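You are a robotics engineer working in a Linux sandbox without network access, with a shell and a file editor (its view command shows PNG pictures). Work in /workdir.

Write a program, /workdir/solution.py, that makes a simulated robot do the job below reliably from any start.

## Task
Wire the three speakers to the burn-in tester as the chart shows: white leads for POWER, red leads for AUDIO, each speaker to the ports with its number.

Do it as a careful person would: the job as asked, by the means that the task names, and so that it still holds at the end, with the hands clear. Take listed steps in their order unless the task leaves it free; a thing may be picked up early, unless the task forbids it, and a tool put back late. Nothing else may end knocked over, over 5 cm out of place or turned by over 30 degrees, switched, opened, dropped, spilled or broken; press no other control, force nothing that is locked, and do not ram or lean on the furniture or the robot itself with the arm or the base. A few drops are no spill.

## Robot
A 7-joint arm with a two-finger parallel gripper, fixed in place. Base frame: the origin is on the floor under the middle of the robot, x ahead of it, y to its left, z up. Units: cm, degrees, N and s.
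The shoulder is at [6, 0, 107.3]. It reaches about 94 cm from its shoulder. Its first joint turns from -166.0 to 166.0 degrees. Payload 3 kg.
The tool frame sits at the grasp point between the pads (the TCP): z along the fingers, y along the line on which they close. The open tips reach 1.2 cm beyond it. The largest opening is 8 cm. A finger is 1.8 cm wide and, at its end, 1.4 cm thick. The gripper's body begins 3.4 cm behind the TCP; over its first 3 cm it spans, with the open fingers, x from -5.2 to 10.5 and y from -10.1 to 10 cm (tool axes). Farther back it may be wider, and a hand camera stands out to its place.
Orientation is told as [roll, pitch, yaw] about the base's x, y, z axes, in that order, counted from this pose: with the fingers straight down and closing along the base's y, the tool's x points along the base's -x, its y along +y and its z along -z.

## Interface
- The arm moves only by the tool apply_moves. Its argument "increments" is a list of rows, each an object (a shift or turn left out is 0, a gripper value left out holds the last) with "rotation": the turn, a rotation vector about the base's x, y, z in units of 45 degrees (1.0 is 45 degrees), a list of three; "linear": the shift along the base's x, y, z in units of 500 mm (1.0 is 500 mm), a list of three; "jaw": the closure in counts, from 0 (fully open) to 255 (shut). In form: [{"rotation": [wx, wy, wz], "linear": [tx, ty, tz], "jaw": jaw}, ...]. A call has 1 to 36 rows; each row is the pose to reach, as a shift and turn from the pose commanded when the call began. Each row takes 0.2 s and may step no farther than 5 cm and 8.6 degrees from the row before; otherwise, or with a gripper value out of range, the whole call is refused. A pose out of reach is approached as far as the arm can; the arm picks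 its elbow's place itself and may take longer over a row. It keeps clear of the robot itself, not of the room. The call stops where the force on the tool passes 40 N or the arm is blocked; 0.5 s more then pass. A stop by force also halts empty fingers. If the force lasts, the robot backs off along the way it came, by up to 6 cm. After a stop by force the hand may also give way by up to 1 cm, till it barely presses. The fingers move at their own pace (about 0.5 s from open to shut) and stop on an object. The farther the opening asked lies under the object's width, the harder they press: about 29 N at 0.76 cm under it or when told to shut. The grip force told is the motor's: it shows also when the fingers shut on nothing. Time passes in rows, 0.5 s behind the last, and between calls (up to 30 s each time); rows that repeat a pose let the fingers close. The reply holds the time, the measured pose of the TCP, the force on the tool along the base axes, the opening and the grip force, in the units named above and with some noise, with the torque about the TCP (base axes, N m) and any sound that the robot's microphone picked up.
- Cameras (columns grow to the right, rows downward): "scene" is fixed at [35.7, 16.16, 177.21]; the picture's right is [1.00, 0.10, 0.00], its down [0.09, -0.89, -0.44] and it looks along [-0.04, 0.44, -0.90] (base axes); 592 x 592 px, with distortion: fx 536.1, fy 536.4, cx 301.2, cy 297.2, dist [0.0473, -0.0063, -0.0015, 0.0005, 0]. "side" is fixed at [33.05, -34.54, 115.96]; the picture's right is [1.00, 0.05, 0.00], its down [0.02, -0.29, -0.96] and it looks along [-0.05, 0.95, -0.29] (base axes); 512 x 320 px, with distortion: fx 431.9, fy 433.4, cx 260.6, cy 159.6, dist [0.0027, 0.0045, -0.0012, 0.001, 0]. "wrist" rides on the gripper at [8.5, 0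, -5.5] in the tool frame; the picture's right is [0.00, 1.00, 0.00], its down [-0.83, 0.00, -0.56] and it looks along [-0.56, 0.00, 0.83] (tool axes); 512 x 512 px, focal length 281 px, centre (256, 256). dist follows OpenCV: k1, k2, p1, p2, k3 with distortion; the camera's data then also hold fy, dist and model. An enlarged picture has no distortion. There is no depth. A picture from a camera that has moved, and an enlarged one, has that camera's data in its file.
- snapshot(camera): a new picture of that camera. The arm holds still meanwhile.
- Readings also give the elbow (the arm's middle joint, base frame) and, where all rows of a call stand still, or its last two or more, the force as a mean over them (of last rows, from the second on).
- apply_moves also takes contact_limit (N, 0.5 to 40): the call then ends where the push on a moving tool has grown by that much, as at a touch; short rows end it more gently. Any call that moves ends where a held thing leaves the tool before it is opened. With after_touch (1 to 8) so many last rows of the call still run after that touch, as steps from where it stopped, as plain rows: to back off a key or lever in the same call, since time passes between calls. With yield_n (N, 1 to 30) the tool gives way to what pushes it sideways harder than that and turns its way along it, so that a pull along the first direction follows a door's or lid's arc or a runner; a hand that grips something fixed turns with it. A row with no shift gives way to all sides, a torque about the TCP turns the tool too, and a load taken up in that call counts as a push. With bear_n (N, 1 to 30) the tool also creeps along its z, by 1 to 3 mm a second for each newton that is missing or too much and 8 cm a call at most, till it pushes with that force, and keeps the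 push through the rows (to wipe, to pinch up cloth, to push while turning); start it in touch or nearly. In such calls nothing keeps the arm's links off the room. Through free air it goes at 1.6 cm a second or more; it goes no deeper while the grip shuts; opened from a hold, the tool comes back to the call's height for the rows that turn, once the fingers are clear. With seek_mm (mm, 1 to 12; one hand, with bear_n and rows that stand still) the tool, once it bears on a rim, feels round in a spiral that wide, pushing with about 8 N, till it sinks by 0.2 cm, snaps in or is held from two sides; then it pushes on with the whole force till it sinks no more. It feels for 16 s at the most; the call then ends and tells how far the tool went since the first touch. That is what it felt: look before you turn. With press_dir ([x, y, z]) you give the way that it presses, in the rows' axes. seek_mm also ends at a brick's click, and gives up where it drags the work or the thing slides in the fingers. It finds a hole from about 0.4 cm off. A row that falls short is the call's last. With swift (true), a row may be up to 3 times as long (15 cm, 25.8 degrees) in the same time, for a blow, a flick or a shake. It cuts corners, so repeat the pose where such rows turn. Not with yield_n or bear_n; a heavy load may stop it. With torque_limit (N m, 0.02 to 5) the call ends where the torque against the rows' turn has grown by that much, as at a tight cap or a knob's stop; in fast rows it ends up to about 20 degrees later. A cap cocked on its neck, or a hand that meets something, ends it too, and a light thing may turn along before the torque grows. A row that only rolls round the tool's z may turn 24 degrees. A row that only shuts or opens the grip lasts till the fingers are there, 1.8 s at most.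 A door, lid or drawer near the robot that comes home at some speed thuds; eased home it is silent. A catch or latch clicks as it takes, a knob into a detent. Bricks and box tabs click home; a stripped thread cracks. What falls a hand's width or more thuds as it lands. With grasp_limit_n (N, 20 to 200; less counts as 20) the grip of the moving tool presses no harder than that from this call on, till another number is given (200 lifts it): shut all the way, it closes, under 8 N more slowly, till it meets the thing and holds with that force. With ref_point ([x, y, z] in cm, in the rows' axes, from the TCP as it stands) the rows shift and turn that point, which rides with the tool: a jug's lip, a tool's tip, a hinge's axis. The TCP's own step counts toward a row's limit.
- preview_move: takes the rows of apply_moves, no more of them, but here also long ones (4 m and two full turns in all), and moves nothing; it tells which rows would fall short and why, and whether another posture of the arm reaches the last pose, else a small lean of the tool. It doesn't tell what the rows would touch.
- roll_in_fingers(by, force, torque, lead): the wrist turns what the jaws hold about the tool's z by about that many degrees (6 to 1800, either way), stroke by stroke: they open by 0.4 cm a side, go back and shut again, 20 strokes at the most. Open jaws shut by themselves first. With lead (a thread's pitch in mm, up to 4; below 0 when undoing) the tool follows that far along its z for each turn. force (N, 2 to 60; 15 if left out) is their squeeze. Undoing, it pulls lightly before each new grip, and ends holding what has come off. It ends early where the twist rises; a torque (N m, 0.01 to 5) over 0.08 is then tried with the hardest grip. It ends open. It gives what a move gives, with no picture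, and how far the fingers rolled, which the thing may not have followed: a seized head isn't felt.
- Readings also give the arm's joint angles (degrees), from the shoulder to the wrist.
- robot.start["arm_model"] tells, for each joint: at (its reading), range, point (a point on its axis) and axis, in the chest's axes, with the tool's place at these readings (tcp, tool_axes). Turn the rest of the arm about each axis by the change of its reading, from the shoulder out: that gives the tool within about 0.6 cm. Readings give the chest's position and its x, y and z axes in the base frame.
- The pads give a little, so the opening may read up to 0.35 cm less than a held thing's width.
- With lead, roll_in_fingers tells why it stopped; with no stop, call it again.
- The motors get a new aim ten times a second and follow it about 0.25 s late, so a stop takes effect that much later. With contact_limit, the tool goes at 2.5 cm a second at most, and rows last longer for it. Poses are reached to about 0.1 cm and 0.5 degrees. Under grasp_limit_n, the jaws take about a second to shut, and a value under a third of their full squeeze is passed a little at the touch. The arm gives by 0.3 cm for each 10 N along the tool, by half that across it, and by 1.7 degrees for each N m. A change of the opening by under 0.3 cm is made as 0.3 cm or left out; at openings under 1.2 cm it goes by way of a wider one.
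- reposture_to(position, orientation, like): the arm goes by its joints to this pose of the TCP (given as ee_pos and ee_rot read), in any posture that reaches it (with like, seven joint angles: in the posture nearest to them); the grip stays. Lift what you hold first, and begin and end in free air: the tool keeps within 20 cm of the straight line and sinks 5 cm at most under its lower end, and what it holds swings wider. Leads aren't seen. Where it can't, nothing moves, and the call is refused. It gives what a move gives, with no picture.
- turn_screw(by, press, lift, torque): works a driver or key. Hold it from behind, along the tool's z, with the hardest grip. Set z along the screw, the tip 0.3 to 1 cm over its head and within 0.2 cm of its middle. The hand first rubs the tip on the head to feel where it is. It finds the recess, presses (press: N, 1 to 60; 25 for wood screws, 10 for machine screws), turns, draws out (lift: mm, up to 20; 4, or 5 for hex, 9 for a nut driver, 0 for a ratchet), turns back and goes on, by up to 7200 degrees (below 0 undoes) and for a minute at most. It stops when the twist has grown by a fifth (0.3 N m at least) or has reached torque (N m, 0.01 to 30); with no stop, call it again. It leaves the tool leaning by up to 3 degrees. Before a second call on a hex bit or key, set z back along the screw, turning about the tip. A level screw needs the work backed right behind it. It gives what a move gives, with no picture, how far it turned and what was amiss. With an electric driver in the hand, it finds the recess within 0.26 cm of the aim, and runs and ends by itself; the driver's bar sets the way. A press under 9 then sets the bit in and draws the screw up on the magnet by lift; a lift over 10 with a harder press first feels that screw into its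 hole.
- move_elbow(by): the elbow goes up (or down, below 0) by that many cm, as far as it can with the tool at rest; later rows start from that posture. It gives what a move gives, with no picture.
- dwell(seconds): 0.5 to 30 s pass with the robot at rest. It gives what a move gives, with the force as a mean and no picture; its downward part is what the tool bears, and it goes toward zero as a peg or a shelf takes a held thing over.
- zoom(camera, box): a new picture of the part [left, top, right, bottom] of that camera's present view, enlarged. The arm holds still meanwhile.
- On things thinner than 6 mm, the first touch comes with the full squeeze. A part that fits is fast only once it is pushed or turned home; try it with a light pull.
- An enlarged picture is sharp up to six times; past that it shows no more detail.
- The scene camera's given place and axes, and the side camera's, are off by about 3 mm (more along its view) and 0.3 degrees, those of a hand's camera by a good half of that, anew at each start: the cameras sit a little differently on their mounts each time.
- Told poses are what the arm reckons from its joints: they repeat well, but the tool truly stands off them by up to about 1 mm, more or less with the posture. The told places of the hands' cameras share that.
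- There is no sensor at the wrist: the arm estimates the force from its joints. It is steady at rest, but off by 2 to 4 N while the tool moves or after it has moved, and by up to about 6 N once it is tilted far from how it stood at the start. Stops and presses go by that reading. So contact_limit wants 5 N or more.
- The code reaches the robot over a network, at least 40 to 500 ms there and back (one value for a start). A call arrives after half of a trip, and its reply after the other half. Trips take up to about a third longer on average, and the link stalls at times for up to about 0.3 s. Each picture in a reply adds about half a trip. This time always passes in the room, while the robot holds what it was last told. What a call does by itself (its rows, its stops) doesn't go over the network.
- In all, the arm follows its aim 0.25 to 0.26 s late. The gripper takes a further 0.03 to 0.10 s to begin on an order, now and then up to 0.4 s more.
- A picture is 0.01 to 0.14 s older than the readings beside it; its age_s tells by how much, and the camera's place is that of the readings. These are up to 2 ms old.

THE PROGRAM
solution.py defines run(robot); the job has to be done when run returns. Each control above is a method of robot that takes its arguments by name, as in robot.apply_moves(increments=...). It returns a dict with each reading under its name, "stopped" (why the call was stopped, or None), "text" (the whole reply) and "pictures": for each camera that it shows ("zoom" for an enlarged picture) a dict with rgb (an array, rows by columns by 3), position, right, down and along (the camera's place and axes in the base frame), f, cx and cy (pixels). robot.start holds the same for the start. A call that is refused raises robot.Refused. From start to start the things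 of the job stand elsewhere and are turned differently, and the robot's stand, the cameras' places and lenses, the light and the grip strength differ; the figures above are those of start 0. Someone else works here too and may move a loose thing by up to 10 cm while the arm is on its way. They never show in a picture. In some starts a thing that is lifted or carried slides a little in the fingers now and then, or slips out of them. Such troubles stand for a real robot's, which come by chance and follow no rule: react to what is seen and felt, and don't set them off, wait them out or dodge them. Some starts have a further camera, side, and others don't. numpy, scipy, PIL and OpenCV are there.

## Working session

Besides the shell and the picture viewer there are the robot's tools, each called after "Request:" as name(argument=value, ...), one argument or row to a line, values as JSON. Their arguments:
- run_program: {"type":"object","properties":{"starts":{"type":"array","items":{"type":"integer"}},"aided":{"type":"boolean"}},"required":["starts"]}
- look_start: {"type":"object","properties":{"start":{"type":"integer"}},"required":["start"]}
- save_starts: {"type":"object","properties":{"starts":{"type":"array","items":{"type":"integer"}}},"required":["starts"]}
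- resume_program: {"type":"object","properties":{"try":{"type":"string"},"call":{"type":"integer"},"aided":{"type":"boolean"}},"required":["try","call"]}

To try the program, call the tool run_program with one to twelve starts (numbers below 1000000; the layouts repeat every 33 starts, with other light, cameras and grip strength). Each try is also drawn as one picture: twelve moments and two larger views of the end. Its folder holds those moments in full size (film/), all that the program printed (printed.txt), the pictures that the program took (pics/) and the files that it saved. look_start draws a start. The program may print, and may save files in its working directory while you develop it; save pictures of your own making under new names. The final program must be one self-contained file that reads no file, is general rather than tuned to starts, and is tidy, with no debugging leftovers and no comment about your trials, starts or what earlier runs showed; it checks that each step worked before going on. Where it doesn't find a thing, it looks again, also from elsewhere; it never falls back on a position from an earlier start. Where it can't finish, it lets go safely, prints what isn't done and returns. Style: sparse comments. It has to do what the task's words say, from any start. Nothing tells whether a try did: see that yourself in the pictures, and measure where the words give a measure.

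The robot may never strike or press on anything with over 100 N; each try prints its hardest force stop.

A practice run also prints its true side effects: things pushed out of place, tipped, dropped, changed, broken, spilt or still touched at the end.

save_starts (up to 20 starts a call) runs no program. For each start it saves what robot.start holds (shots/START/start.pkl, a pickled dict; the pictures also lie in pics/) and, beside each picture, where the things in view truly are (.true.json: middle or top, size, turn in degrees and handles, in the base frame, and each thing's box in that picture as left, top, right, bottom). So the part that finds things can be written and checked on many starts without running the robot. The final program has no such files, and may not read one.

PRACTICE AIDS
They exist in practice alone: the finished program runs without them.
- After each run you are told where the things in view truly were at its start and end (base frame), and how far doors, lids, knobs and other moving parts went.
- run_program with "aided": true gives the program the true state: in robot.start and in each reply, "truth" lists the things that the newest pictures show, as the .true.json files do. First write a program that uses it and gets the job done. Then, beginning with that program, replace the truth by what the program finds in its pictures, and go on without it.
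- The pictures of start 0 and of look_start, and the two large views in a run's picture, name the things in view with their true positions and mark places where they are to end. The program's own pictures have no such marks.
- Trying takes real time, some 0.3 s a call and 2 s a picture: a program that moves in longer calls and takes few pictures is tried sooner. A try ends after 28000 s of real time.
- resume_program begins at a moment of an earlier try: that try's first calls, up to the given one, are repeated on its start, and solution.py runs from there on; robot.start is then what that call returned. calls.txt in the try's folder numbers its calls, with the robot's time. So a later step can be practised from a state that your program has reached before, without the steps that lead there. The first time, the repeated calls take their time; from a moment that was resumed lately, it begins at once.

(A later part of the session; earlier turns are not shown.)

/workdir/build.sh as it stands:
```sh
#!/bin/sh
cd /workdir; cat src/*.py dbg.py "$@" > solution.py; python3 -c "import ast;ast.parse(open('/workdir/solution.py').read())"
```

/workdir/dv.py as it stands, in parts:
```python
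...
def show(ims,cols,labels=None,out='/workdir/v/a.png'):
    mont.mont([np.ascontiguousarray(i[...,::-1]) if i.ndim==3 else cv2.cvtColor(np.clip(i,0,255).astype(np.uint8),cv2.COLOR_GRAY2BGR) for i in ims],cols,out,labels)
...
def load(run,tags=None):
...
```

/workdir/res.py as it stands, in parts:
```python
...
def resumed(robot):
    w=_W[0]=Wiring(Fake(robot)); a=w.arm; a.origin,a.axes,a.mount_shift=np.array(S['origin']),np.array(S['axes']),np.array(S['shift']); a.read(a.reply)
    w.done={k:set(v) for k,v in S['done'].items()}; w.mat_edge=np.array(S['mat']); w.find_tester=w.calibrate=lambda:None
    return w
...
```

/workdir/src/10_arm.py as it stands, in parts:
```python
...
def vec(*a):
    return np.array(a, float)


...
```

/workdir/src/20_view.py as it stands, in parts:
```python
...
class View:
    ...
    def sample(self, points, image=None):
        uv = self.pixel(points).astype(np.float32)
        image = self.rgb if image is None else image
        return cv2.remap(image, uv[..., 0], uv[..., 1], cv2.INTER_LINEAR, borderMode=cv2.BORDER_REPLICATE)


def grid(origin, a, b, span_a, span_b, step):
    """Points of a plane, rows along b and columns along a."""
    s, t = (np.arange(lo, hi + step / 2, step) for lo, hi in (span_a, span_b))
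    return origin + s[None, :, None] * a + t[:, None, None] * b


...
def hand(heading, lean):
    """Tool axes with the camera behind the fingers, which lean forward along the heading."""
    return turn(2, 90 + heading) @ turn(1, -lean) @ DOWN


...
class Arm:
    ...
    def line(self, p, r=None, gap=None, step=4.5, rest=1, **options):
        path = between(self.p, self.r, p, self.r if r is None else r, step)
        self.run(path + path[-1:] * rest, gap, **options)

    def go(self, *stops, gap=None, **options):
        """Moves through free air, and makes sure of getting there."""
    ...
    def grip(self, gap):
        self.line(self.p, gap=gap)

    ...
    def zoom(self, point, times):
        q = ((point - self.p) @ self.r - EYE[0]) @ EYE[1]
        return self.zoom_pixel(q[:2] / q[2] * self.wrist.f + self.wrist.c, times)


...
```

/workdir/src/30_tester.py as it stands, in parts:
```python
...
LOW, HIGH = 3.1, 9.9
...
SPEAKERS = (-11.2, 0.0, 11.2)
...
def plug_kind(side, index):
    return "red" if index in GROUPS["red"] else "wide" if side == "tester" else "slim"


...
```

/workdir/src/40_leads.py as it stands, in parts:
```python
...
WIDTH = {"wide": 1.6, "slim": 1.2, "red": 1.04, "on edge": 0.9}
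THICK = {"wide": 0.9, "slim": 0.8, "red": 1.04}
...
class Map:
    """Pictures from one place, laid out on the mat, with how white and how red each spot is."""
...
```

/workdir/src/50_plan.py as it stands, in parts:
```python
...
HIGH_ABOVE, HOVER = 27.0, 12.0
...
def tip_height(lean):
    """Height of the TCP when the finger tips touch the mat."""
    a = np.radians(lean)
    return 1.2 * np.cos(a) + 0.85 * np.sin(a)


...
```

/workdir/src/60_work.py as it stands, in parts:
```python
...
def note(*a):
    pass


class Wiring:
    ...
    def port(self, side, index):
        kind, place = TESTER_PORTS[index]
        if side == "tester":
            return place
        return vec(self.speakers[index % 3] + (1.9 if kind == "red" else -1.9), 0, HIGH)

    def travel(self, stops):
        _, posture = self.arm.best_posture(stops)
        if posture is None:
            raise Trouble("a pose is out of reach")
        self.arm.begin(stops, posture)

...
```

```bash
cd /workdir && cat dv.py; cat > t22.py <<'E'
from dv import *
ims=[];lab=[]
for run in sys.argv[1:]:
    for e in load(run,['port'])[-12:]:
        v,side,i,s=e['a']
        if side=='speaker' or 1: ims.append(cv2.resize(v.rgb,(240,240),interpolation=cv2.INTER_AREA)); lab.append('%s%d %.2f'%(side[0],i,s))
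show(ims,6,lab)
E
python3 t22.py 044_start211 044_start214; sed -n 225,400p runs/044_start211/log.txt | grep -v " push " | cut -c1-200
```

```text
import pickle,glob,sys,json,os,time,mont
for _f in sorted(glob.glob('/workdir/src/*.py')): exec(compile(open(_f).read(),_f,'exec'))
np.set_printoptions(precision=2,suppress=True,linewidth=200)
def asview(d):
    v=View.__new__(View); v.__dict__.update(d); return v
def loadlog(run):
    o,M,log=pickle.load(open(run+'/log.pkl','rb'))
    return o,M,[(l[0],asview(l[1]))+l[2:] if isinstance(l[1],dict) and 'rgb' in l[1] else l for l in log]
def show(ims,cols,labels=None,out='/workdir/v/a.png'):
    mont.mont([np.ascontiguousarray(i[...,::-1]) if i.ndim==3 else cv2.cvtColor(np.clip(i,0,255).astype(np.uint8),cv2.COLOR_GRAY2BGR) for i in ims],cols,out,labels)
def _rv(x):
    if isinstance(x,dict) and x.get('_view'):
        d=dict(x); d['rgb']=cv2.imdecode(d['rgb'],1); return asview(d)
    if isinstance(x,list): return [_rv(v) for v in x]
    return x
def load(run,tags=None):
    if not run.startswith('runs'): run='runs/'+run
    out=[]
    with open('/workdir/'+run+'/log.pkl','rb') as f:
        while True:
            try: e=pickle.load(f)
            except EOFError: break
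            if tags is None or e['tag'] in tags: e['a']=_rv(e['a']); out.append(e)
    return out
def asplug(d): return d and Plug(d['kind'],d['at'],d['heading'],d['score'])
def surveys(run):
    for e in load(run,['survey']):
        yield e, Map(e['a'][2],(-42,50),(-29,10),0.08,e['mat_edge'])
def drawmap(m,ends,scale=0.7):
    im=np.clip(m.rgb,0,255).astype(np.uint8).copy()
    for d in ends:
        d=d if isinstance(d,dict) else dict(vars(d),plug=d.plug and vars(d.plug))
        col=(0,255,0) if d['margin']>4 else (255,255,0)
        cv2.polylines(im,[(m.cell(np.array(d.get('line',d.get('cable'))))).astype(np.int32)],False,col,1)
        if d['plug']:
            p=asplug(d['plug']); c=m.cell(p.at).astype(int); t=m.cell(p.point(2.5)).astype(int)
            cv2.line(im,tuple(map(int,c)),tuple(map(int,t)),(0,0,0),2)
    im=im[::-1].copy()
    for d in ends:
        d=d if isinstance(d,dict) else dict(vars(d),plug=d.plug and vars(d.plug))
        if d['plug']:
            c=m.cell(d['plug']['at']).astype(int); cv2.putText(im,'%s%s:%.0f'%(d['plug']['kind'][0],'' if d['port'] is None else d['port'],d['margin']),(int(c[0])+10,int(im.shape[0]-c[1])-10),0,0.6,(255,255,0),2)
    return cv2.resize(im,None,fx=scale,fy=scale,interpolation=cv2.INTER_AREA)
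224 t491 carry False False
225 t495 held slim speaker
226 t497 put back [-14.96 -18.62] 40.00
227 t501 trouble the plug has shifted in the fingers None
228 t511 survey s2@[-15. -20.]:24 r4@[ 28. -17.]:30 r3@[ 20. -22.]:30 r5@[ 35. -14.]:30
229 t511 job slim [-14.66 -19.77] 30 2 0.00 1.70 -10 0
230 t511 job red [ 27.62 -16.8 ] -77 4 0.64 11.60 2.10 0
231 t511 job red [ 20.06 -21.56] -97 3 0.00 25.30 1.00 0
232 t511 job red [ 34.89 -14.21] -80 5 0.00 18.20 3.30 0
233 t517 close (array([-0.04,  0.39]), -1)
234 t525 gripped slim [-14.47 -19.82   1.56] 0.74
235 t525 trouble the plug does not lie flat None
236 t532 survey s2@[-15. -20.]:29 s@[ -2. -11.]:0 r4@[ 28. -17.]:30 r3@[ 20. -22.]:30 r5@[ 35. -14.]:30
237 t532 crossing [-4.05 -3.6 ] -0.26
238 t532 shift 12.26 {'cost': np.float64(0.7599999999999999), 'link': 4, 'at': array([-12.38, -22.82]), 'course': np.float64(77.92699780191833), 'flip': 0, 'lean': 0, 'gap': np.float64(2.6), 'twist': 
239 t548 gripped cable [-12.42 -22.86   1.29] 0.29
240 t568 survey s2@[-24. -13.]:28 r4@[ 28. -17.]:30 r3@[ 20. -22.]:30 r5@[ 35. -14.]:30
241 t568 job slim [-24.03 -13.48] 59 2 0.00 2.70 -10 0
242 t568 job red [ 27.72 -16.76] -78 4 0.73 11.30 2.10 0
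243 t568 job red [ 20.08 -21.56] -97 3 0.00 25.70 1.00 0
244 t568 job red [ 34.91 -14.17] -80 5 0.00 18.10 3.30 0
245 t575 close (array([-0.13,  0.22]), -1)
246 t583 gripped slim [-23.61 -13.56   1.54] 0.74
247 t583 trouble the plug does not lie flat None
248 t591 survey s2@[-24. -13.]:30 r3@[ 20. -22.]:30 r4@[ 28. -17.]:30 r5@[ 35. -14.]:30
249 t591 shift 27.53 {'cost': np.float64(2.56), 'link': 0, 'at': array([-23.84, -13.24]), 'course': np.float64(56.02192153450224), 'flip': 0, 'lean': 0, 'gap': np.float64(3.4000000000000004), 'twist':
250 t606 gripped cable [-23.83 -13.25   1.3 ] 0.73
251 t625 survey s2@[-20. -22.]:29 r3@[ 20. -22.]:30 r4@[ 28. -17.]:30 r5@[ 35. -14.]:30
252 t625 job slim [-19.85 -22.33] 92 2 0.00 3.00 -10 0
253 t625 job red [ 20.07 -21.57] -97 3 0.00 26.20 1.00 0
254 t625 job red [ 27.74 -16.76] -77 4 0.73 11.90 2.10 0
255 t625 job red [ 34.99 -14.16] -80 5 0.00 18.20 3.30 0
256 t633 close (array([-0.27,  0.09]), -1)
257 t641 gripped slim [-19.55 -22.21   1.53] 0.74
258 t641 trouble the plug does not lie flat None
259 t648 survey s2@[-20. -22.]:30 r3@[ 20. -22.]:30 r4@[ 28. -17.]:30 r5@[ 35. -14.]:30
260 t648 shift 19.94 {'cost': np.float64(2.56), 'link': 10, 'at': array([-11.79, -17.57]), 'course': np.float64(134.4619798593497), 'flip': 0, 'lean': 0, 'gap': np.float64(2.6), 'twist': 0} [  1.95 -1
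261 t664 gripped cable [-11.79 -17.54   1.29] 0.29
262 t687 survey s2@[  9. -24.]:27 s@[ -2. -11.]:0 r3@[ 20. -22.]:30 r4@[ 28. -17.]:30 r5@[ 35. -14.]:30
263 t687 crossing [ -2.33 -10.46] 0.00
264 t687 job slim [  9.35 -23.95] -142 2 0.00 74.00 1.00 7.0
265 t687 job red [ 20.1  -21.56] -97 3 0.00 26.20 1.00 0
266 t687 job red [ 27.73 -16.76] -78 4 0.73 11.50 2.10 0
267 t687 job red [ 34.98 -14.15] -80 5 0.00 18.10 3.30 0
268 t695 close (array([-0.12,  0.13]), 0)
269 t703 gripped red [ 34.08 -14.19   1.55] 0.88
270 t703 carry False False
271 t707 held red speaker
272 t707 inhand red -0.09 None
273 t709 hole [0.   0.   0.02] 0.96
288 t729 pushed red speaker 5 home
289 t736 survey s2@[  9. -24.]:30 s@[ -2. -11.]:0 r3@[ 20. -22.]:30 r4@[ 28. -17.]:30
290 t736 crossing [-2.76 -9.9 ] -0.85
291 t736 job slim [  9.3  -23.91] -142 2 0.00 71.70 1.00 1.1
292 t736 job red [ 20.06 -21.56] -97 3 0.00 26.20 1.00 0
293 t736 job red [ 27.83 -16.78] -80 4 0.00 13.10 2.10 0
294 t744 close (array([-0.11,  0.1 ]), 0)
295 t752 gripped red [ 26.97 -16.82   1.56] 0.88
296 t752 carry False False
297 t756 held red speaker
298 t756 inhand red -0.12 None
299 t758 hole [-0.02  0.    0.02] 0.97
314 t778 pushed red speaker 4 home
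315 t784 survey s2@[  9. -24.]:30 s@[ -2. -11.]:0 r3@[ 20. -22.]:30
316 t784 crossing [ -2.53 -10.16] -1.30
317 t784 job slim [  9.37 -23.94] -142 2 0.02 74.60 1.00 0.0
318 t784 job red [ 20.07 -21.56] -97 3 0.00 26.20 1.00 0
319 t793 close (array([0.18, 0.09]), -1)
320 t798 FORCE [ 19.47 -21.31   1.56] 1.89 [0.7  1.28 0.2 ] stopped in row 12: the force on the tool passed its limit at 40 N (the
321 t800 gripped red [ 19.43 -21.4    1.55] 0.86
322 t800 carry False False
323 t805 held red speaker
324 t805 inhand red -0.10 None
325 t807 hole [0. 0. 0.] 0.96
339 t826 pushed red speaker 3 home
340 t832 survey s2@[  9. -24.]:30
341 t832 job slim [  9.2  -24.06] -141 2 0.00 73.30 1.00 0
342 t832 shift 8.56 {'cost': np.float64(-0.44000000000000006), 'link': 0, 'at': array([  9.2 , -24.06]), 'course': np.float64(219.56411100202135), 'flip': 180, 'lean': 0, 'gap': np.float64(3.400000000
343 t846 gripped cable [  9.2  -24.07   1.34] 1.26
344 t846 trouble the plug does not lie flat None
345 t853 survey s2@[  9. -24.]:30
346 t853 shift 19.24 {'cost': np.float64(2.56), 'link': 0, 'at': array([  9.24, -23.98]), 'course': np.float64(220.01506599469457), 'flip': 180, 'lean': 0, 'gap': np.float64(3.4000000000000004), 'twis
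347 t867 FORCE [  9.16 -24.12   1.38] 0.73 [ 0.99  1.14 -0.1 ] stopped in row 1: the force on the tool passed its limit at 45 N (the 
348 t867 gripped cable [  9.16 -24.12   1.38] 0.73
349 t887 survey s2@[ 11. -23.]:27
350 t887 job slim [ 10.61 -23.21] -108 2 0.00 72.10 1.00 0
351 t887 shift 20.42 {'cost': np.float64(0.7599999999999999), 'link': 4, 'at': array([  6.78, -22.08]), 'course': np.float64(251.34419474341465), 'flip': 180, 'lean': 0, 'gap': np.float64(2.6), 'twist
352 t903 gripped cable [  6.76 -22.08   1.33] 0.29
353 t922 survey s2@[ 10. -12.]:26
354 t922 job slim [ 10.33 -12.34] -46 2 0.00 6.70 -10 0
355 t929 close (array([0.14, 0.19]), 0)
356 t937 gripped slim [  9.8  -12.74   1.57] 1.20
357 t937 carry False False
358 t940 held slim speaker
359 t940 inhand slim 0.24 0.32
360 t942 hole [0. 0. 0.] 0.98
370 t956 pushed slim speaker 2 home
371 t962 port tester 0 0.13
372 t962 port tester 1 0.05
373 t962 port tester 2 0.29
374 t962 port tester 3 0.00
375 t962 port tester 4 -0.06
376 t962 port tester 5 0.06
377 t962 port speaker 0 0.39
378 t962 port speaker 1 0.64
379 t962 port speaker 2 0.19
380 t962 port speaker 3 0.09
381 t962 port speaker 4 0.03
382 t962 port speaker 5 0.20
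```

View /workdir/v/a.png

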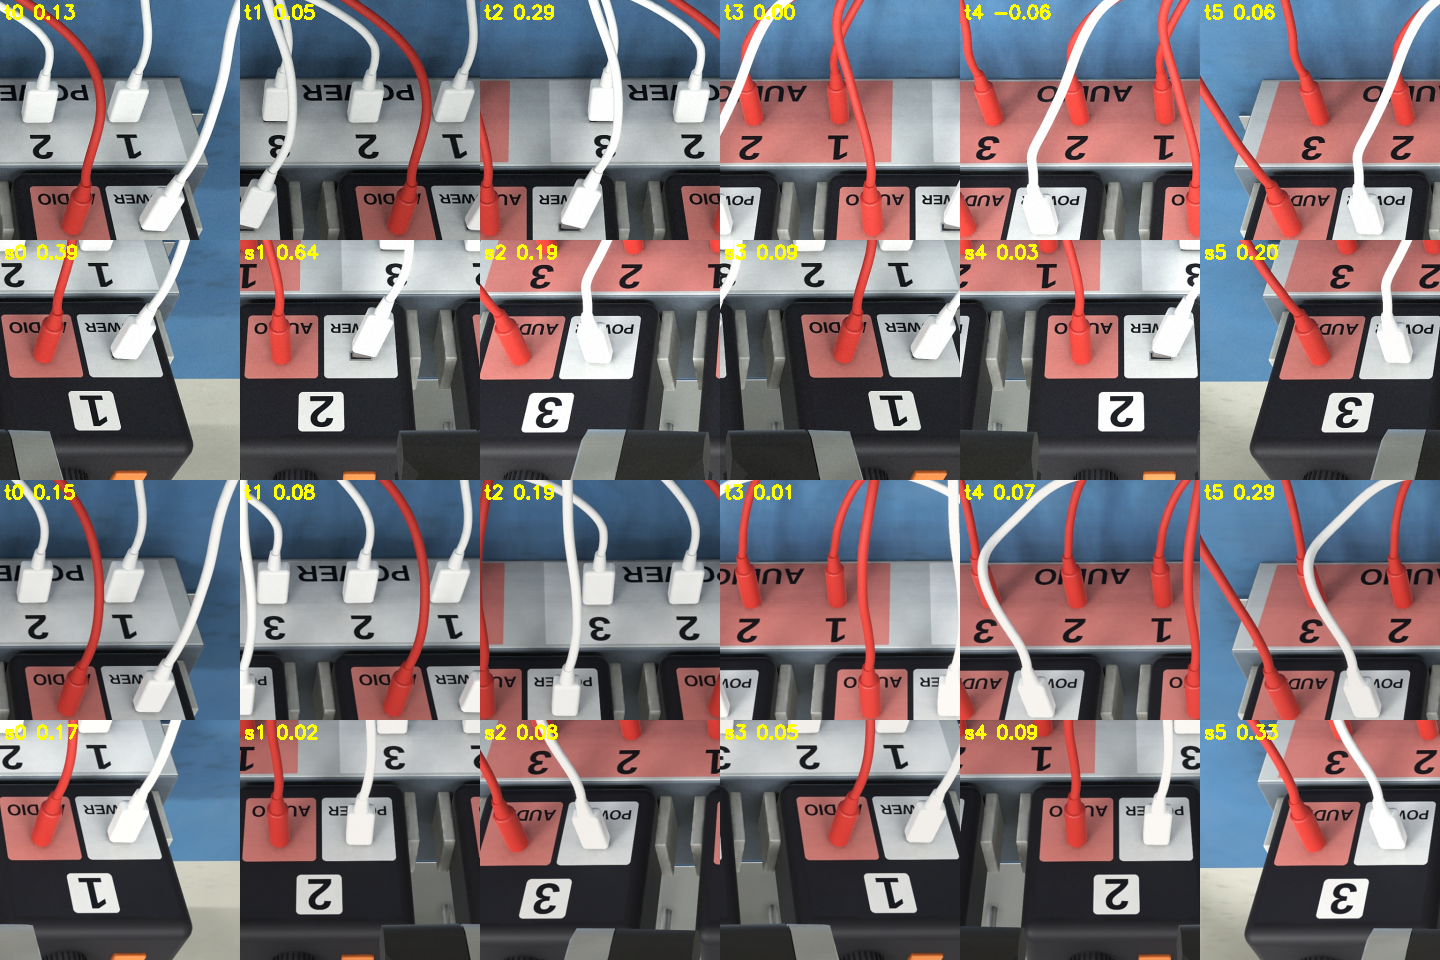

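```bash
cd /workdir && cat > t23.py <<'E'
from dv import *
run=sys.argv[1]; L=load(run,['survey']); ims=[];lab=[]
for i in eval('[%s]'%sys.argv[2]):
    m=Map(L[i]['a'][2],(-26,22),(-26,10),0.08,L[i]['mat_edge'])
    ims.append(cv2.resize(np.clip(m.rgb,0,255).astype(np.uint8)[::-1],None,fx=.75,fy=.75,interpolation=cv2.INTER_AREA)); lab.append(str(i))
show(ims,3,lab)
E
python3 t23.py 044_start211 8,9,10,12,14,15,16,17,22; for d in runs/03[034]_* runs/04[234]_*; do grep -H " port " $d/log.txt | awk '$NF>0.36' | cut -c6-80; done
```

```text
030_start105/log.txt:297 t567 port speaker 3 0.38
030_start115/log.txt:322 t608 port speaker 0 0.45
030_start129/log.txt:303 t800 port tester 5 0.39
033_start150/log.txt:372 t740 port tester 5 0.42
033_start156/log.txt:345 t682 port tester 2 0.39
034_start167/log.txt:380 t841 port speaker 0 0.48
034_start167/log.txt:396 t872 port speaker 0 0.41
034_start167/log.txt:470 t1063 port speaker 5 0.38
034_start176/log.txt:487 t1017 port speaker 1 0.43
034_start180/log.txt:329 t578 port speaker 3 0.37
034_start192/log.txt:300 t623 port speaker 0 0.42
042_start179/log.txt:54 t754 port speaker 3 0.43
044_start211/log.txt:377 t962 port speaker 0 0.39
044_start211/log.txt:378 t962 port speaker 1 0.64
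```

View /workdir/v/a.png

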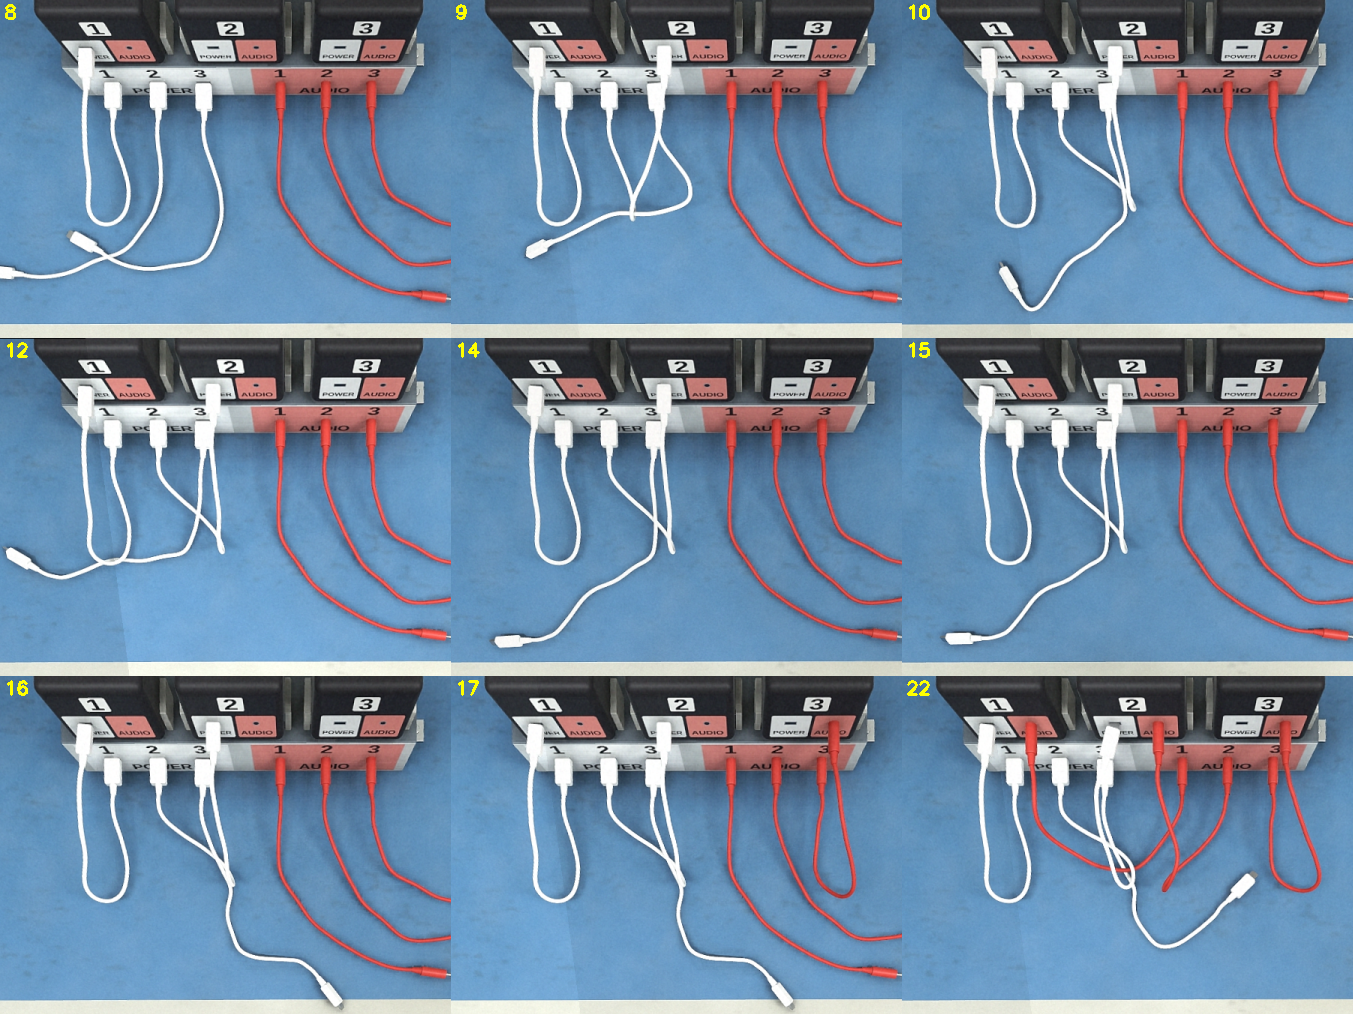

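```bash
cd /workdir && sed -n 160,226p runs/044_start211/log.txt | grep -E "survey|job|crossing|gripped" | cut -c1-200; python3 t23.py 044_start211 7,18,19,20,21,22
```

```text
173 t384 survey s1@[-26. -19.]:30 s0@[-33. -10.]:30 s2@[-17. -16.]:30 r4@[ 28. -17.]:30 r5@[ 35. -14.]:30 r3@[ 20. -22.]:30
174 t384 crossing [-14.56 -17.45] 0.85
175 t384 job slim [-26.06 -19.02] 83 1 0.00 1.20 2.10 2.8
176 t384 job slim [-33.22 -10.34] 55 0 0.00 1.30 3.30 0
177 t384 job slim [-17.   -15.91] 61 2 0.73 2.50 1.00 0.2
178 t384 job red [ 27.51 -16.83] -78 4 0.59 11.40 2.10 0
179 t384 job red [ 34.91 -14.2 ] -80 5 0.00 18.10 3.30 0
180 t384 job red [ 20.03 -21.56] -97 3 0.00 25.90 1.00 0
182 t400 gripped slim [-32.6  -10.67   1.53] 1.17
195 t424 survey s1@[-26. -19.]:30 s2@[-17. -16.]:30 r3@[ 20. -22.]:30 r4@[ 28. -17.]:30 r5@[ 35. -14.]:30
196 t424 crossing [-14.56 -17.45] 0.13
197 t424 job slim [-25.98 -19.01] 83 1 0.00 1.20 2.10 1.7
198 t424 job slim [-17.28 -15.71] 60 2 0.76 2.70 1.00 1.3
199 t424 job red [ 20.08 -21.57] -97 3 0.00 26.20 1.00 0
200 t424 job red [ 27.78 -16.76] -78 4 0.76 11.60 2.10 0
201 t424 job red [ 34.88 -14.2 ] -80 5 0.00 18.10 3.30 0
203 t440 gripped slim [-25.28 -18.93   1.51] 1.17
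217 t475 survey s2@[-17. -17.]:24 r3@[ 20. -22.]:30 r4@[ 28. -17.]:30 r5@[ 35. -14.]:30
218 t475 job slim [-16.93 -16.52] 113 2 0.01 3.60 1.00 0
219 t475 job red [ 20.15 -21.57] -97 3 0.00 26.20 1.00 0
220 t475 job red [ 27.75 -16.76] -78 4 0.76 11.50 2.10 0
221 t475 job red [ 34.89 -14.19] -80 5 0.00 18.20 3.30 0
223 t491 gripped slim [-16.2  -16.75   1.54] 1.18
```

View /workdir/v/a.png

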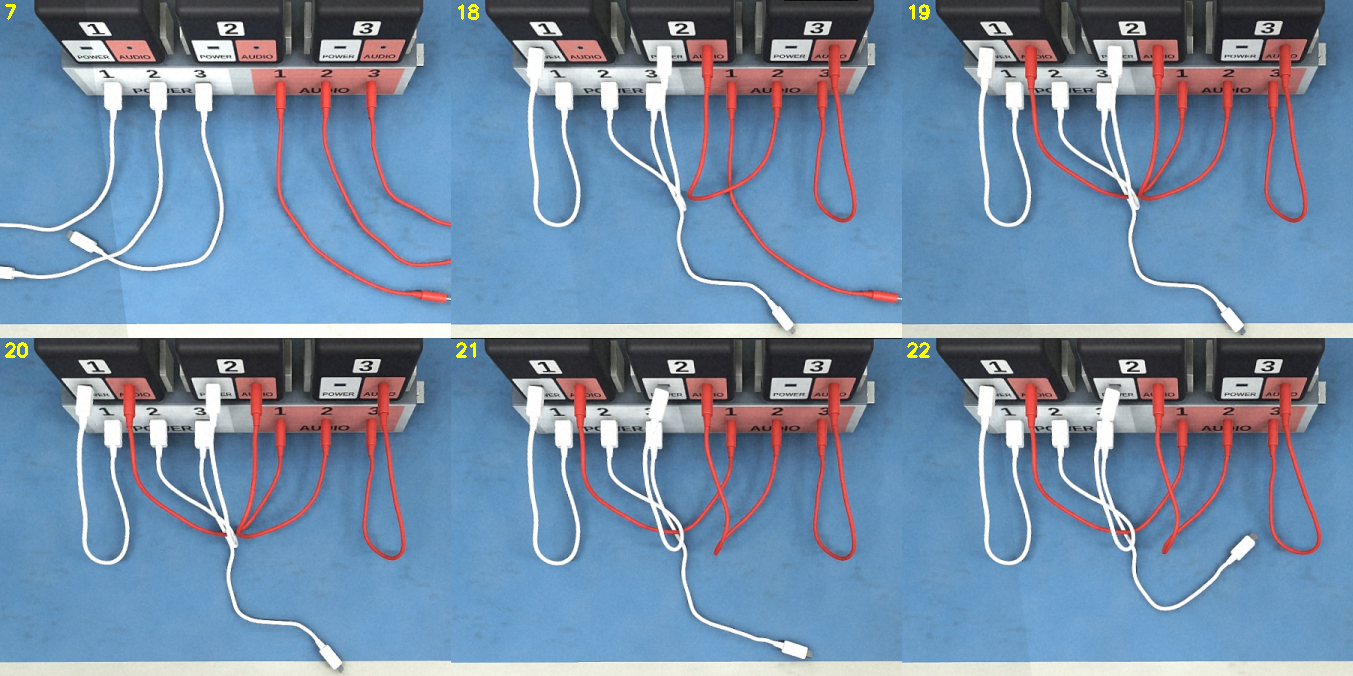

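```bash
cd /workdir && cat mkres.py; tail -3 runs/044_start211/calls.txt; tail -2 runs/043_start194/calls.txt; ls runs/044_start211
```

```text
# usage: mkres.py RUN survey_index  -> writes res.py (state literals), prints the call to resume at
import sys,re
from dv import *
run,i=sys.argv[1],int(sys.argv[2]); L=load(run,['survey','calibrated']); cal=L[0]; e=L[1+i]
st=pickle.load(open('shots/%d/start.pkl'%(int(run.split('start')[1])%33),'rb'))
t=[float(re.match(r'\d+ t(\d+)',l).group(1)) for l in open('runs/%s/log.txt'%run) if l.startswith('%d t'%e['n']) and ' survey' in l][0]
calls=[l.split() for l in open('runs/%s/calls.txt'%run)]
c=[x for x in calls if float(x[1])<=t+0.5 and x[3]=='reposture_to'][-1]; print('resume at',c,'t',t)
S=dict(origin=e['origin'].tolist(),axes=e['axes'].tolist(),done={k:sorted(v) for k,v in e['done'].items()},mat=e['mat_edge'].tolist(),shift=cal['a'][0].tolist(),
       model={k:np.array(v).tolist() for k,v in st['arm_model'].items() if k in('point','range')})
open('res.py','w').write('''
S=%r
class Fake:
    def __init__(s,robot): s.r=robot; s.start=dict(robot.start,arm_model=S['model'],pictures=robot.snapshot(camera='wrist')['pictures'])
    def __getattr__(s,k): return getattr(s.r,k)
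def resumed(robot):
    w=_W[0]=Wiring(Fake(robot)); a=w.arm; a.origin,a.axes,a.mount_shift=np.array(S['origin']),np.array(S['axes']),np.array(S['shift']); a.read(a.reply)
    w.done={k:set(v) for k,v in S['done'].items()}; w.mat_edge=np.array(S['mat']); w.find_tester=w.calibrate=lambda:None
    return w
def run(robot):
    w=resumed(robot); w.ROUNDS=globals().get('NR',20)
    try: w.work(); print('DONE',sum(map(len,w.done.values())))
    except Exception:
        import traceback; print(traceback.format_exc()[-600:])
'''%S)
586 966.2 s zoom
587 966.6 s zoom
588 967.2 s zoom
740 1079.2 s apply_moves
741 1080.8 s apply_moves
calls.txt
film
film.png
log.pkl
log.txt
pics
printed.txt
solution.py
```

```bash
cd /workdir && python3 mkres.py 044_start211 22 && cat > x7.py <<'E'
def run(robot):
    w=resumed(robot); a=w.arm
    for p,lean in ((vec(0,-1,29),0),(vec(0,3,29),-8)):
        w.travel([(vec(0,-15,30),hand(0,0)),(p,hand(0,lean))]); a.go((p,hand(0,lean)))
        for i in range(6):
            note('top',a.zoom(w.port('speaker',i)-1.5*Y,6),i)
E
./build.sh res.py x7.py
```

```text
resume at ['547', '921.7', 's', 'reposture_to'] t 922.0
```

Request:
resume_program(
  try="044_start211",
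  call=576,
)

```text
start 211: the program ran to its end; ended at 975 s after 17 calls; force stops 2, the hardest at 45 N; side effects: none; picture: runs/045_start211/film.png
truly, at the start (base frame, cm): white power lead middle [1.9, 48.6, 74.2]; wide white plug middle [-8.9, 59.1, 74.4], turned 46.0 degrees; slim white plug middle [12.7, 38.0, 74.4], turned -134.0 degrees; red audio lead middle [39.3, 29.2, 74.3]; red plug middle [30.5, 41.8, 74.5], turned 28.0 degrees; red plug middle [49.0, 17.3, 74.5], turned -144.0 degrees; white power lead middle [4.0, 55.5, 74.2]; wide white plug middle [-6.8, 66.1, 74.4], turned 45.0 degrees; slim white plug middle [14.6, 44.8, 74.4], turned -135.0 degrees; red audio lead middle [25.0, 32.1, 74.2]; red plug middle [13.4, 42.2, 74.5], turned 49.0 degrees; red plug middle [36.6, 22.0, 74.5], turned -131.0 degrees; white power lead middle [11.7, 63.7, 74.2]; wide white plug middle [4.7, 77.1, 74.4], turned 27.0 degrees; slim white plug middle [18.5, 50.3, 74.4], turned -153.0 degrees; red audio lead middle [32.2, 41.0, 74.6]
truly, at the end (base frame, cm): white power lead middle [24.2, 47.8, 78.7]; wide white plug middle [24.8, 57.2, 77.0], turned -46.0 degrees; slim white plug middle [34.1, 47.9, 83.8], turned -47.0 degrees; red audio lead middle [32.5, 38.8, 78.9]; red plug middle [37.1, 45.4, 83.8], turned 136.0 degrees; red plug middle [37.1, 45.4, 77.0], turned 135.0 degrees; white power lead middle [20.0, 52.2, 78.4]; wide white plug middle [21.7, 60.5, 77.0], turned -44.0 degrees; slim white plug middle [25.6, 56.0, 83.4], turned -61.0 degrees; red audio lead middle [25.1, 47.1, 78.7]; red plug middle [33.8, 48.7, 77.0], turned -45.0 degrees; red plug middle [29.2, 53.3, 83.8], turned -45.0 degrees; white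 power lead middle [12.3, 58.5, 78.7]; wide white plug middle [18.4, 63.8, 77.0], turned -44.0 degrees; slim white plug middle [18.1, 63.8, 83.7], turned -51.0 degrees; red audio lead middle [20.4, 52.2, 78.5]
```

```bash
cd /workdir && cat > t24.py <<'E'
from dv import *
ims=[];lab=[]
for run in sys.argv[1:]:
    for e in load(run,['top']):
        v,i=e['a'][:2]; port=vec(SPEAKERS[i%3]+(1.9 if i>2 else -1.9),0,HIGH)
        top=port+vec(0,0,THICK[plug_kind('speaker',i)]/2)
        im=v.sample(grid(top,X,-Y,(-2.4,2.4),(-1.2,4.5),0.02)).copy()
        ims.append(im); lab.append('%d'%i)
show(ims,6,lab)
E
python3 t24.py 045_start211
```

```text
(no output)
```

View /workdir/v/a.png

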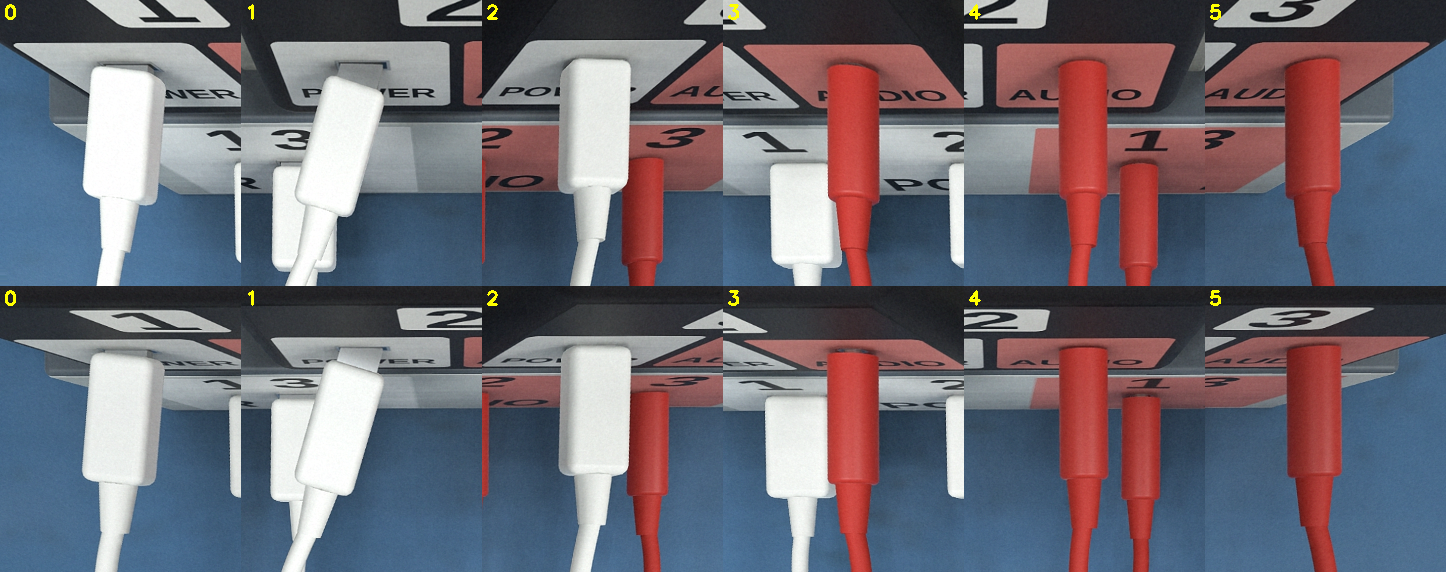

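```bash
cd /workdir && cat > t25.py <<'E'
from dv import *
run=sys.argv[1]; L=load(run,['survey']); ims=[];lab=[]
for i in eval('[%s]'%sys.argv[2]):
    v=L[i]['a'][2][2]
    ims.append(v.sample(grid(vec(0,0,HIGH+.4),X,-Y,(-15,1),(-1.2,4.5),0.025)).copy()); lab.append(str(i))
show(ims,2,lab)
E
python3 t25.py 044_start211 8,10,16,19,20,21; grep -E "pushed|push " runs/044_start211/log.txt | sed -n '/tester 3/,/speaker 1/p' | cut -c1-120
```

```text
172 t377 pushed red tester 3 home
187 t410 push [-0.04  0.01 -0.03] [ 0.28  0.43 -0.2 ] 1.17 False None
188 t411 push [-0.05  0.11 -0.03] [-0.84 -1.42  0.3 ] 1.17 False None
189 t412 push [-0.05  0.18 -0.03] [-0.7  -2.69  0.5 ] 1.17 False None
190 t413 push [-0.07  0.28 -0.04] [ 0.23 -5.87  0.8 ] 1.17 False None
191 t414 push [-0.07  0.33 -0.04] [ 0.59 -7.35  1.6 ] 1.17 False None
192 t416 push [-0.09  0.44 -0.04] [ 0.82 -9.83  2.4 ] 1.17 False None
193 t417 push [-0.08  0.62 -0.02] [ 0.24 -8.27  2.6 ] 1.17 True None
194 t418 pushed slim speaker 0 home
208 t459 push [-0.    0.05  0.03] [-0.64 -0.21  0.4 ] 1.17 False None
209 t460 push [-0.02  0.1   0.04] [-1.34 -1.77  0.3 ] 1.17 False None
210 t462 push [-0.    0.21  0.06] [-0.41 -3.68  0.7 ] 1.17 False None
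211 t463 push [-0.02  0.26  0.06] [-0.18 -7.28  1.5 ] 1.17 False None
212 t464 push [-0.02  0.37  0.05] [ 0.46 -9.9   2.  ] 1.17 False None
213 t465 push [-0.04  0.41  0.05] [  1.03 -11.17   2.3 ] 1.17 False None
214 t466 push [-0.09  0.59  0.04] [  1.1  -10.39   1.8 ] 1.17 False None
215 t467 push [-0.08  0.76  0.03] [ -0.03 -10.25   1.6 ] 1.17 True None
216 t469 pushed slim speaker 1 home
```

View /workdir/v/a.png

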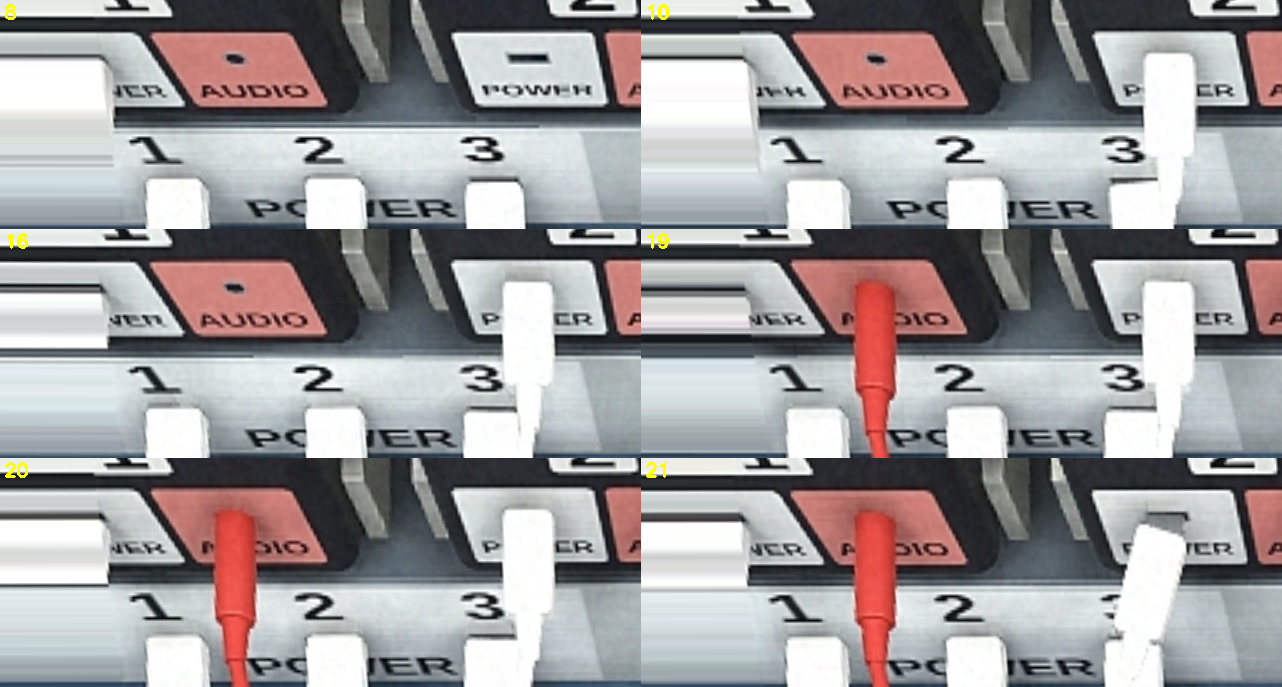

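```bash
cd /workdir && cat > x7.py <<'E'
def run(robot):
    w=resumed(robot); a=w.arm
    def tops():
        p=vec(0,-1,29)
        w.travel([(vec(0,-15,30),hand(0,0)),(p,hand(0,0))]); a.go((p,hand(0,0)))
        for i in range(6):
            note('top',a.zoom(w.port('speaker',i)-1.5*Y,6),i)
    for i in (0,1,3):
        port=w.port('speaker',i); kind=plug_kind('speaker',i); r=hand(0,20)
        p=port+vec(0,-2.1,tip_height(20)-THICK[kind]/2-0.15)
        stops=[(vec(p[0],-10,HIGH_ABOVE),r),(p+vec(0,-1,5),r),(p,r)]
        w.travel(stops); a.go(*stops[1:],gap=WIDTH[kind]+1.8,contact_limit=10); a.grip(0)
        note('gripped',kind,a.p,a.width)
        rest=a.force.copy()
        for k in range(10):
            a.line(a.p+0.15*Y+(0.1*Z if k<2 and i==1 else 0),a.r); load=a.force-rest
            note('push',a.p-p,load,a.width,'snap' in a.reply['text'])
            if load[1]<-22: break
        a.line(a.p-0.2*Y,a.r)
        a.grip(WIDTH[kind]+0.8)
        a.go((a.p + vec(0, -0.6, 2), r), (vec(a.p[0], -6, a.p[2] + 8), r), (vec(a.p[0], -10, HIGH_ABOVE), r))
    tops()
E
./build.sh res.py x7.py
```

```text
(no output)
```

Request:
resume_program(
  try="044_start211",
  call=576,
)

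```text
start 211: the program ran to its end; ended at 1047 s after 51 calls; force stops 0; side effects: none; picture: runs/046_start211/film.png
truly, at the start (base frame, cm): white power lead middle [1.9, 48.6, 74.2]; wide white plug middle [-8.9, 59.1, 74.4], turned 46.0 degrees; slim white plug middle [12.7, 38.0, 74.4], turned -134.0 degrees; red audio lead middle [39.3, 29.2, 74.3]; red plug middle [30.5, 41.8, 74.5], turned 28.0 degrees; red plug middle [49.0, 17.3, 74.5], turned -144.0 degrees; white power lead middle [4.0, 55.5, 74.2]; wide white plug middle [-6.8, 66.1, 74.4], turned 45.0 degrees; slim white plug middle [14.6, 44.8, 74.4], turned -135.0 degrees; red audio lead middle [25.0, 32.1, 74.2]; red plug middle [13.4, 42.2, 74.5], turned 49.0 degrees; red plug middle [36.6, 22.0, 74.5], turned -131.0 degrees; white power lead middle [11.7, 63.7, 74.2]; wide white plug middle [4.7, 77.1, 74.4], turned 27.0 degrees; slim white plug middle [18.5, 50.3, 74.4], turned -153.0 degrees; red audio lead middle [32.2, 41.0, 74.6]
truly, at the end (base frame, cm): white power lead middle [24.2, 47.8, 78.6]; wide white plug middle [24.8, 57.2, 77.0], turned -46.0 degrees; slim white plug middle [34.1, 47.9, 83.8], turned -48.0 degrees; red audio lead middle [32.5, 38.8, 78.9]; red plug middle [37.1, 45.4, 83.8], turned 136.0 degrees; red plug middle [37.1, 45.4, 77.0], turned 135.0 degrees; white power lead middle [19.9, 52.4, 78.0]; wide white plug middle [21.7, 60.5, 77.0], turned -44.0 degrees; slim white plug middle [25.6, 56.1, 83.1], turned -63.0 degrees; red audio lead middle [25.1, 47.1, 78.7]; red plug middle [33.8, 48.7, 77.0], turned -45.0 degrees; red plug middle [29.2, 53.3, 83.8], turned -45.0 degrees; white power lead middle [12.7, 58.1,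 78.8]; wide white plug middle [18.4, 63.8, 77.0], turned -44.0 degrees; slim white plug middle [18.3, 63.7, 83.7], turned -45.0 degrees; red audio lead middle [20.4, 52.2, 78.5]
```

```bash
cd /workdir && cut -c1-120 runs/046_start211/log.txt | grep -v top; python3 t24.py 045_start211 046_start211
```

```text
0 t975 gripped slim [-13.1  -2.1  10.8] 1.17
1 t976 push [-0.    0.01  0.03] [ 2.28 -3.81  0.7 ] 1.17 False
2 t977 push [-0.01  0.02  0.03] [ 3.42 -7.48  1.3 ] 1.17 False
3 t978 push [-0.05  0.09  0.05] [ 3.28 -8.33  1.6 ] 1.17 False
4 t979 push [-0.05  0.12  0.05] [  3.23 -12.65   2.2 ] 1.17 False
5 t980 push [-0.08  0.12  0.05] [  4.02 -16.81   4.3 ] 1.17 False
6 t982 push [-0.08  0.14  0.04] [  4.46 -20.06   3.6 ] 1.17 False
7 t983 push [-0.08  0.14  0.03] [  5.75 -24.59   6.  ] 1.17 False
8 t999 gripped slim [-1.88 -2.12 10.82] 0.00
9 t1000 push [-0.    0.12  0.08] [ 0.78 -0.49 -0.5 ] 0.00 False
10 t1001 push [0.01 0.26 0.18] [ 0.71 -0.56 -0.6 ] 0.00 False
11 t1003 push [0.02 0.43 0.21] [ 0.07 -0.49 -0.3 ] 0.00 False
12 t1004 push [0.03 0.55 0.21] [-0.06 -1.63  0.1 ] 0.00 False
13 t1005 push [0.   0.71 0.27] [-0.27 -2.55  0.3 ] 0.00 False
14 t1006 push [-0.05  0.79  0.26] [ 0.02 -5.23  2.  ] 0.00 False
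15 t1007 push [-0.03  0.94  0.24] [-0.19 -5.02  2.4 ] 0.00 False
16 t1008 push [-0.04  0.98  0.28] [ 0.46 -8.63  2.4 ] 0.00 False
17 t1010 push [-0.04  0.98  0.28] [  1.47 -14.14   4.4 ] 0.00 False
18 t1011 push [-0.04  0.98  0.29] [  2.19 -18.52   5.3 ] 0.00 False
19 t1028 gripped red [-9.36 -2.13 10.64] 0.88
20 t1029 push [-0.06 -0.03 -0.01] [ 1.36 -4.03  1.  ] 0.87 False
21 t1030 push [-0.06 -0.03 -0.01] [ 2.36 -7.84  1.8 ] 0.87 False
22 t1031 push [-0.07  0.02  0.  ] [  2.94 -10.52   2.3 ] 0.87 False
23 t1032 push [-0.06  0.12 -0.03] [  3.23 -13.35   2.3 ] 0.87 False
24 t1034 push [-0.07  0.12 -0.03] [  4.09 -16.18   3.  ] 0.87 False
25 t1035 push [-0.06  0.13 -0.03] [  4.81 -19.43   2.  ] 0.87 False
26 t1036 push [-0.07  0.17 -0.05] [  5.74 -23.03   3.  ] 0.87 False
```

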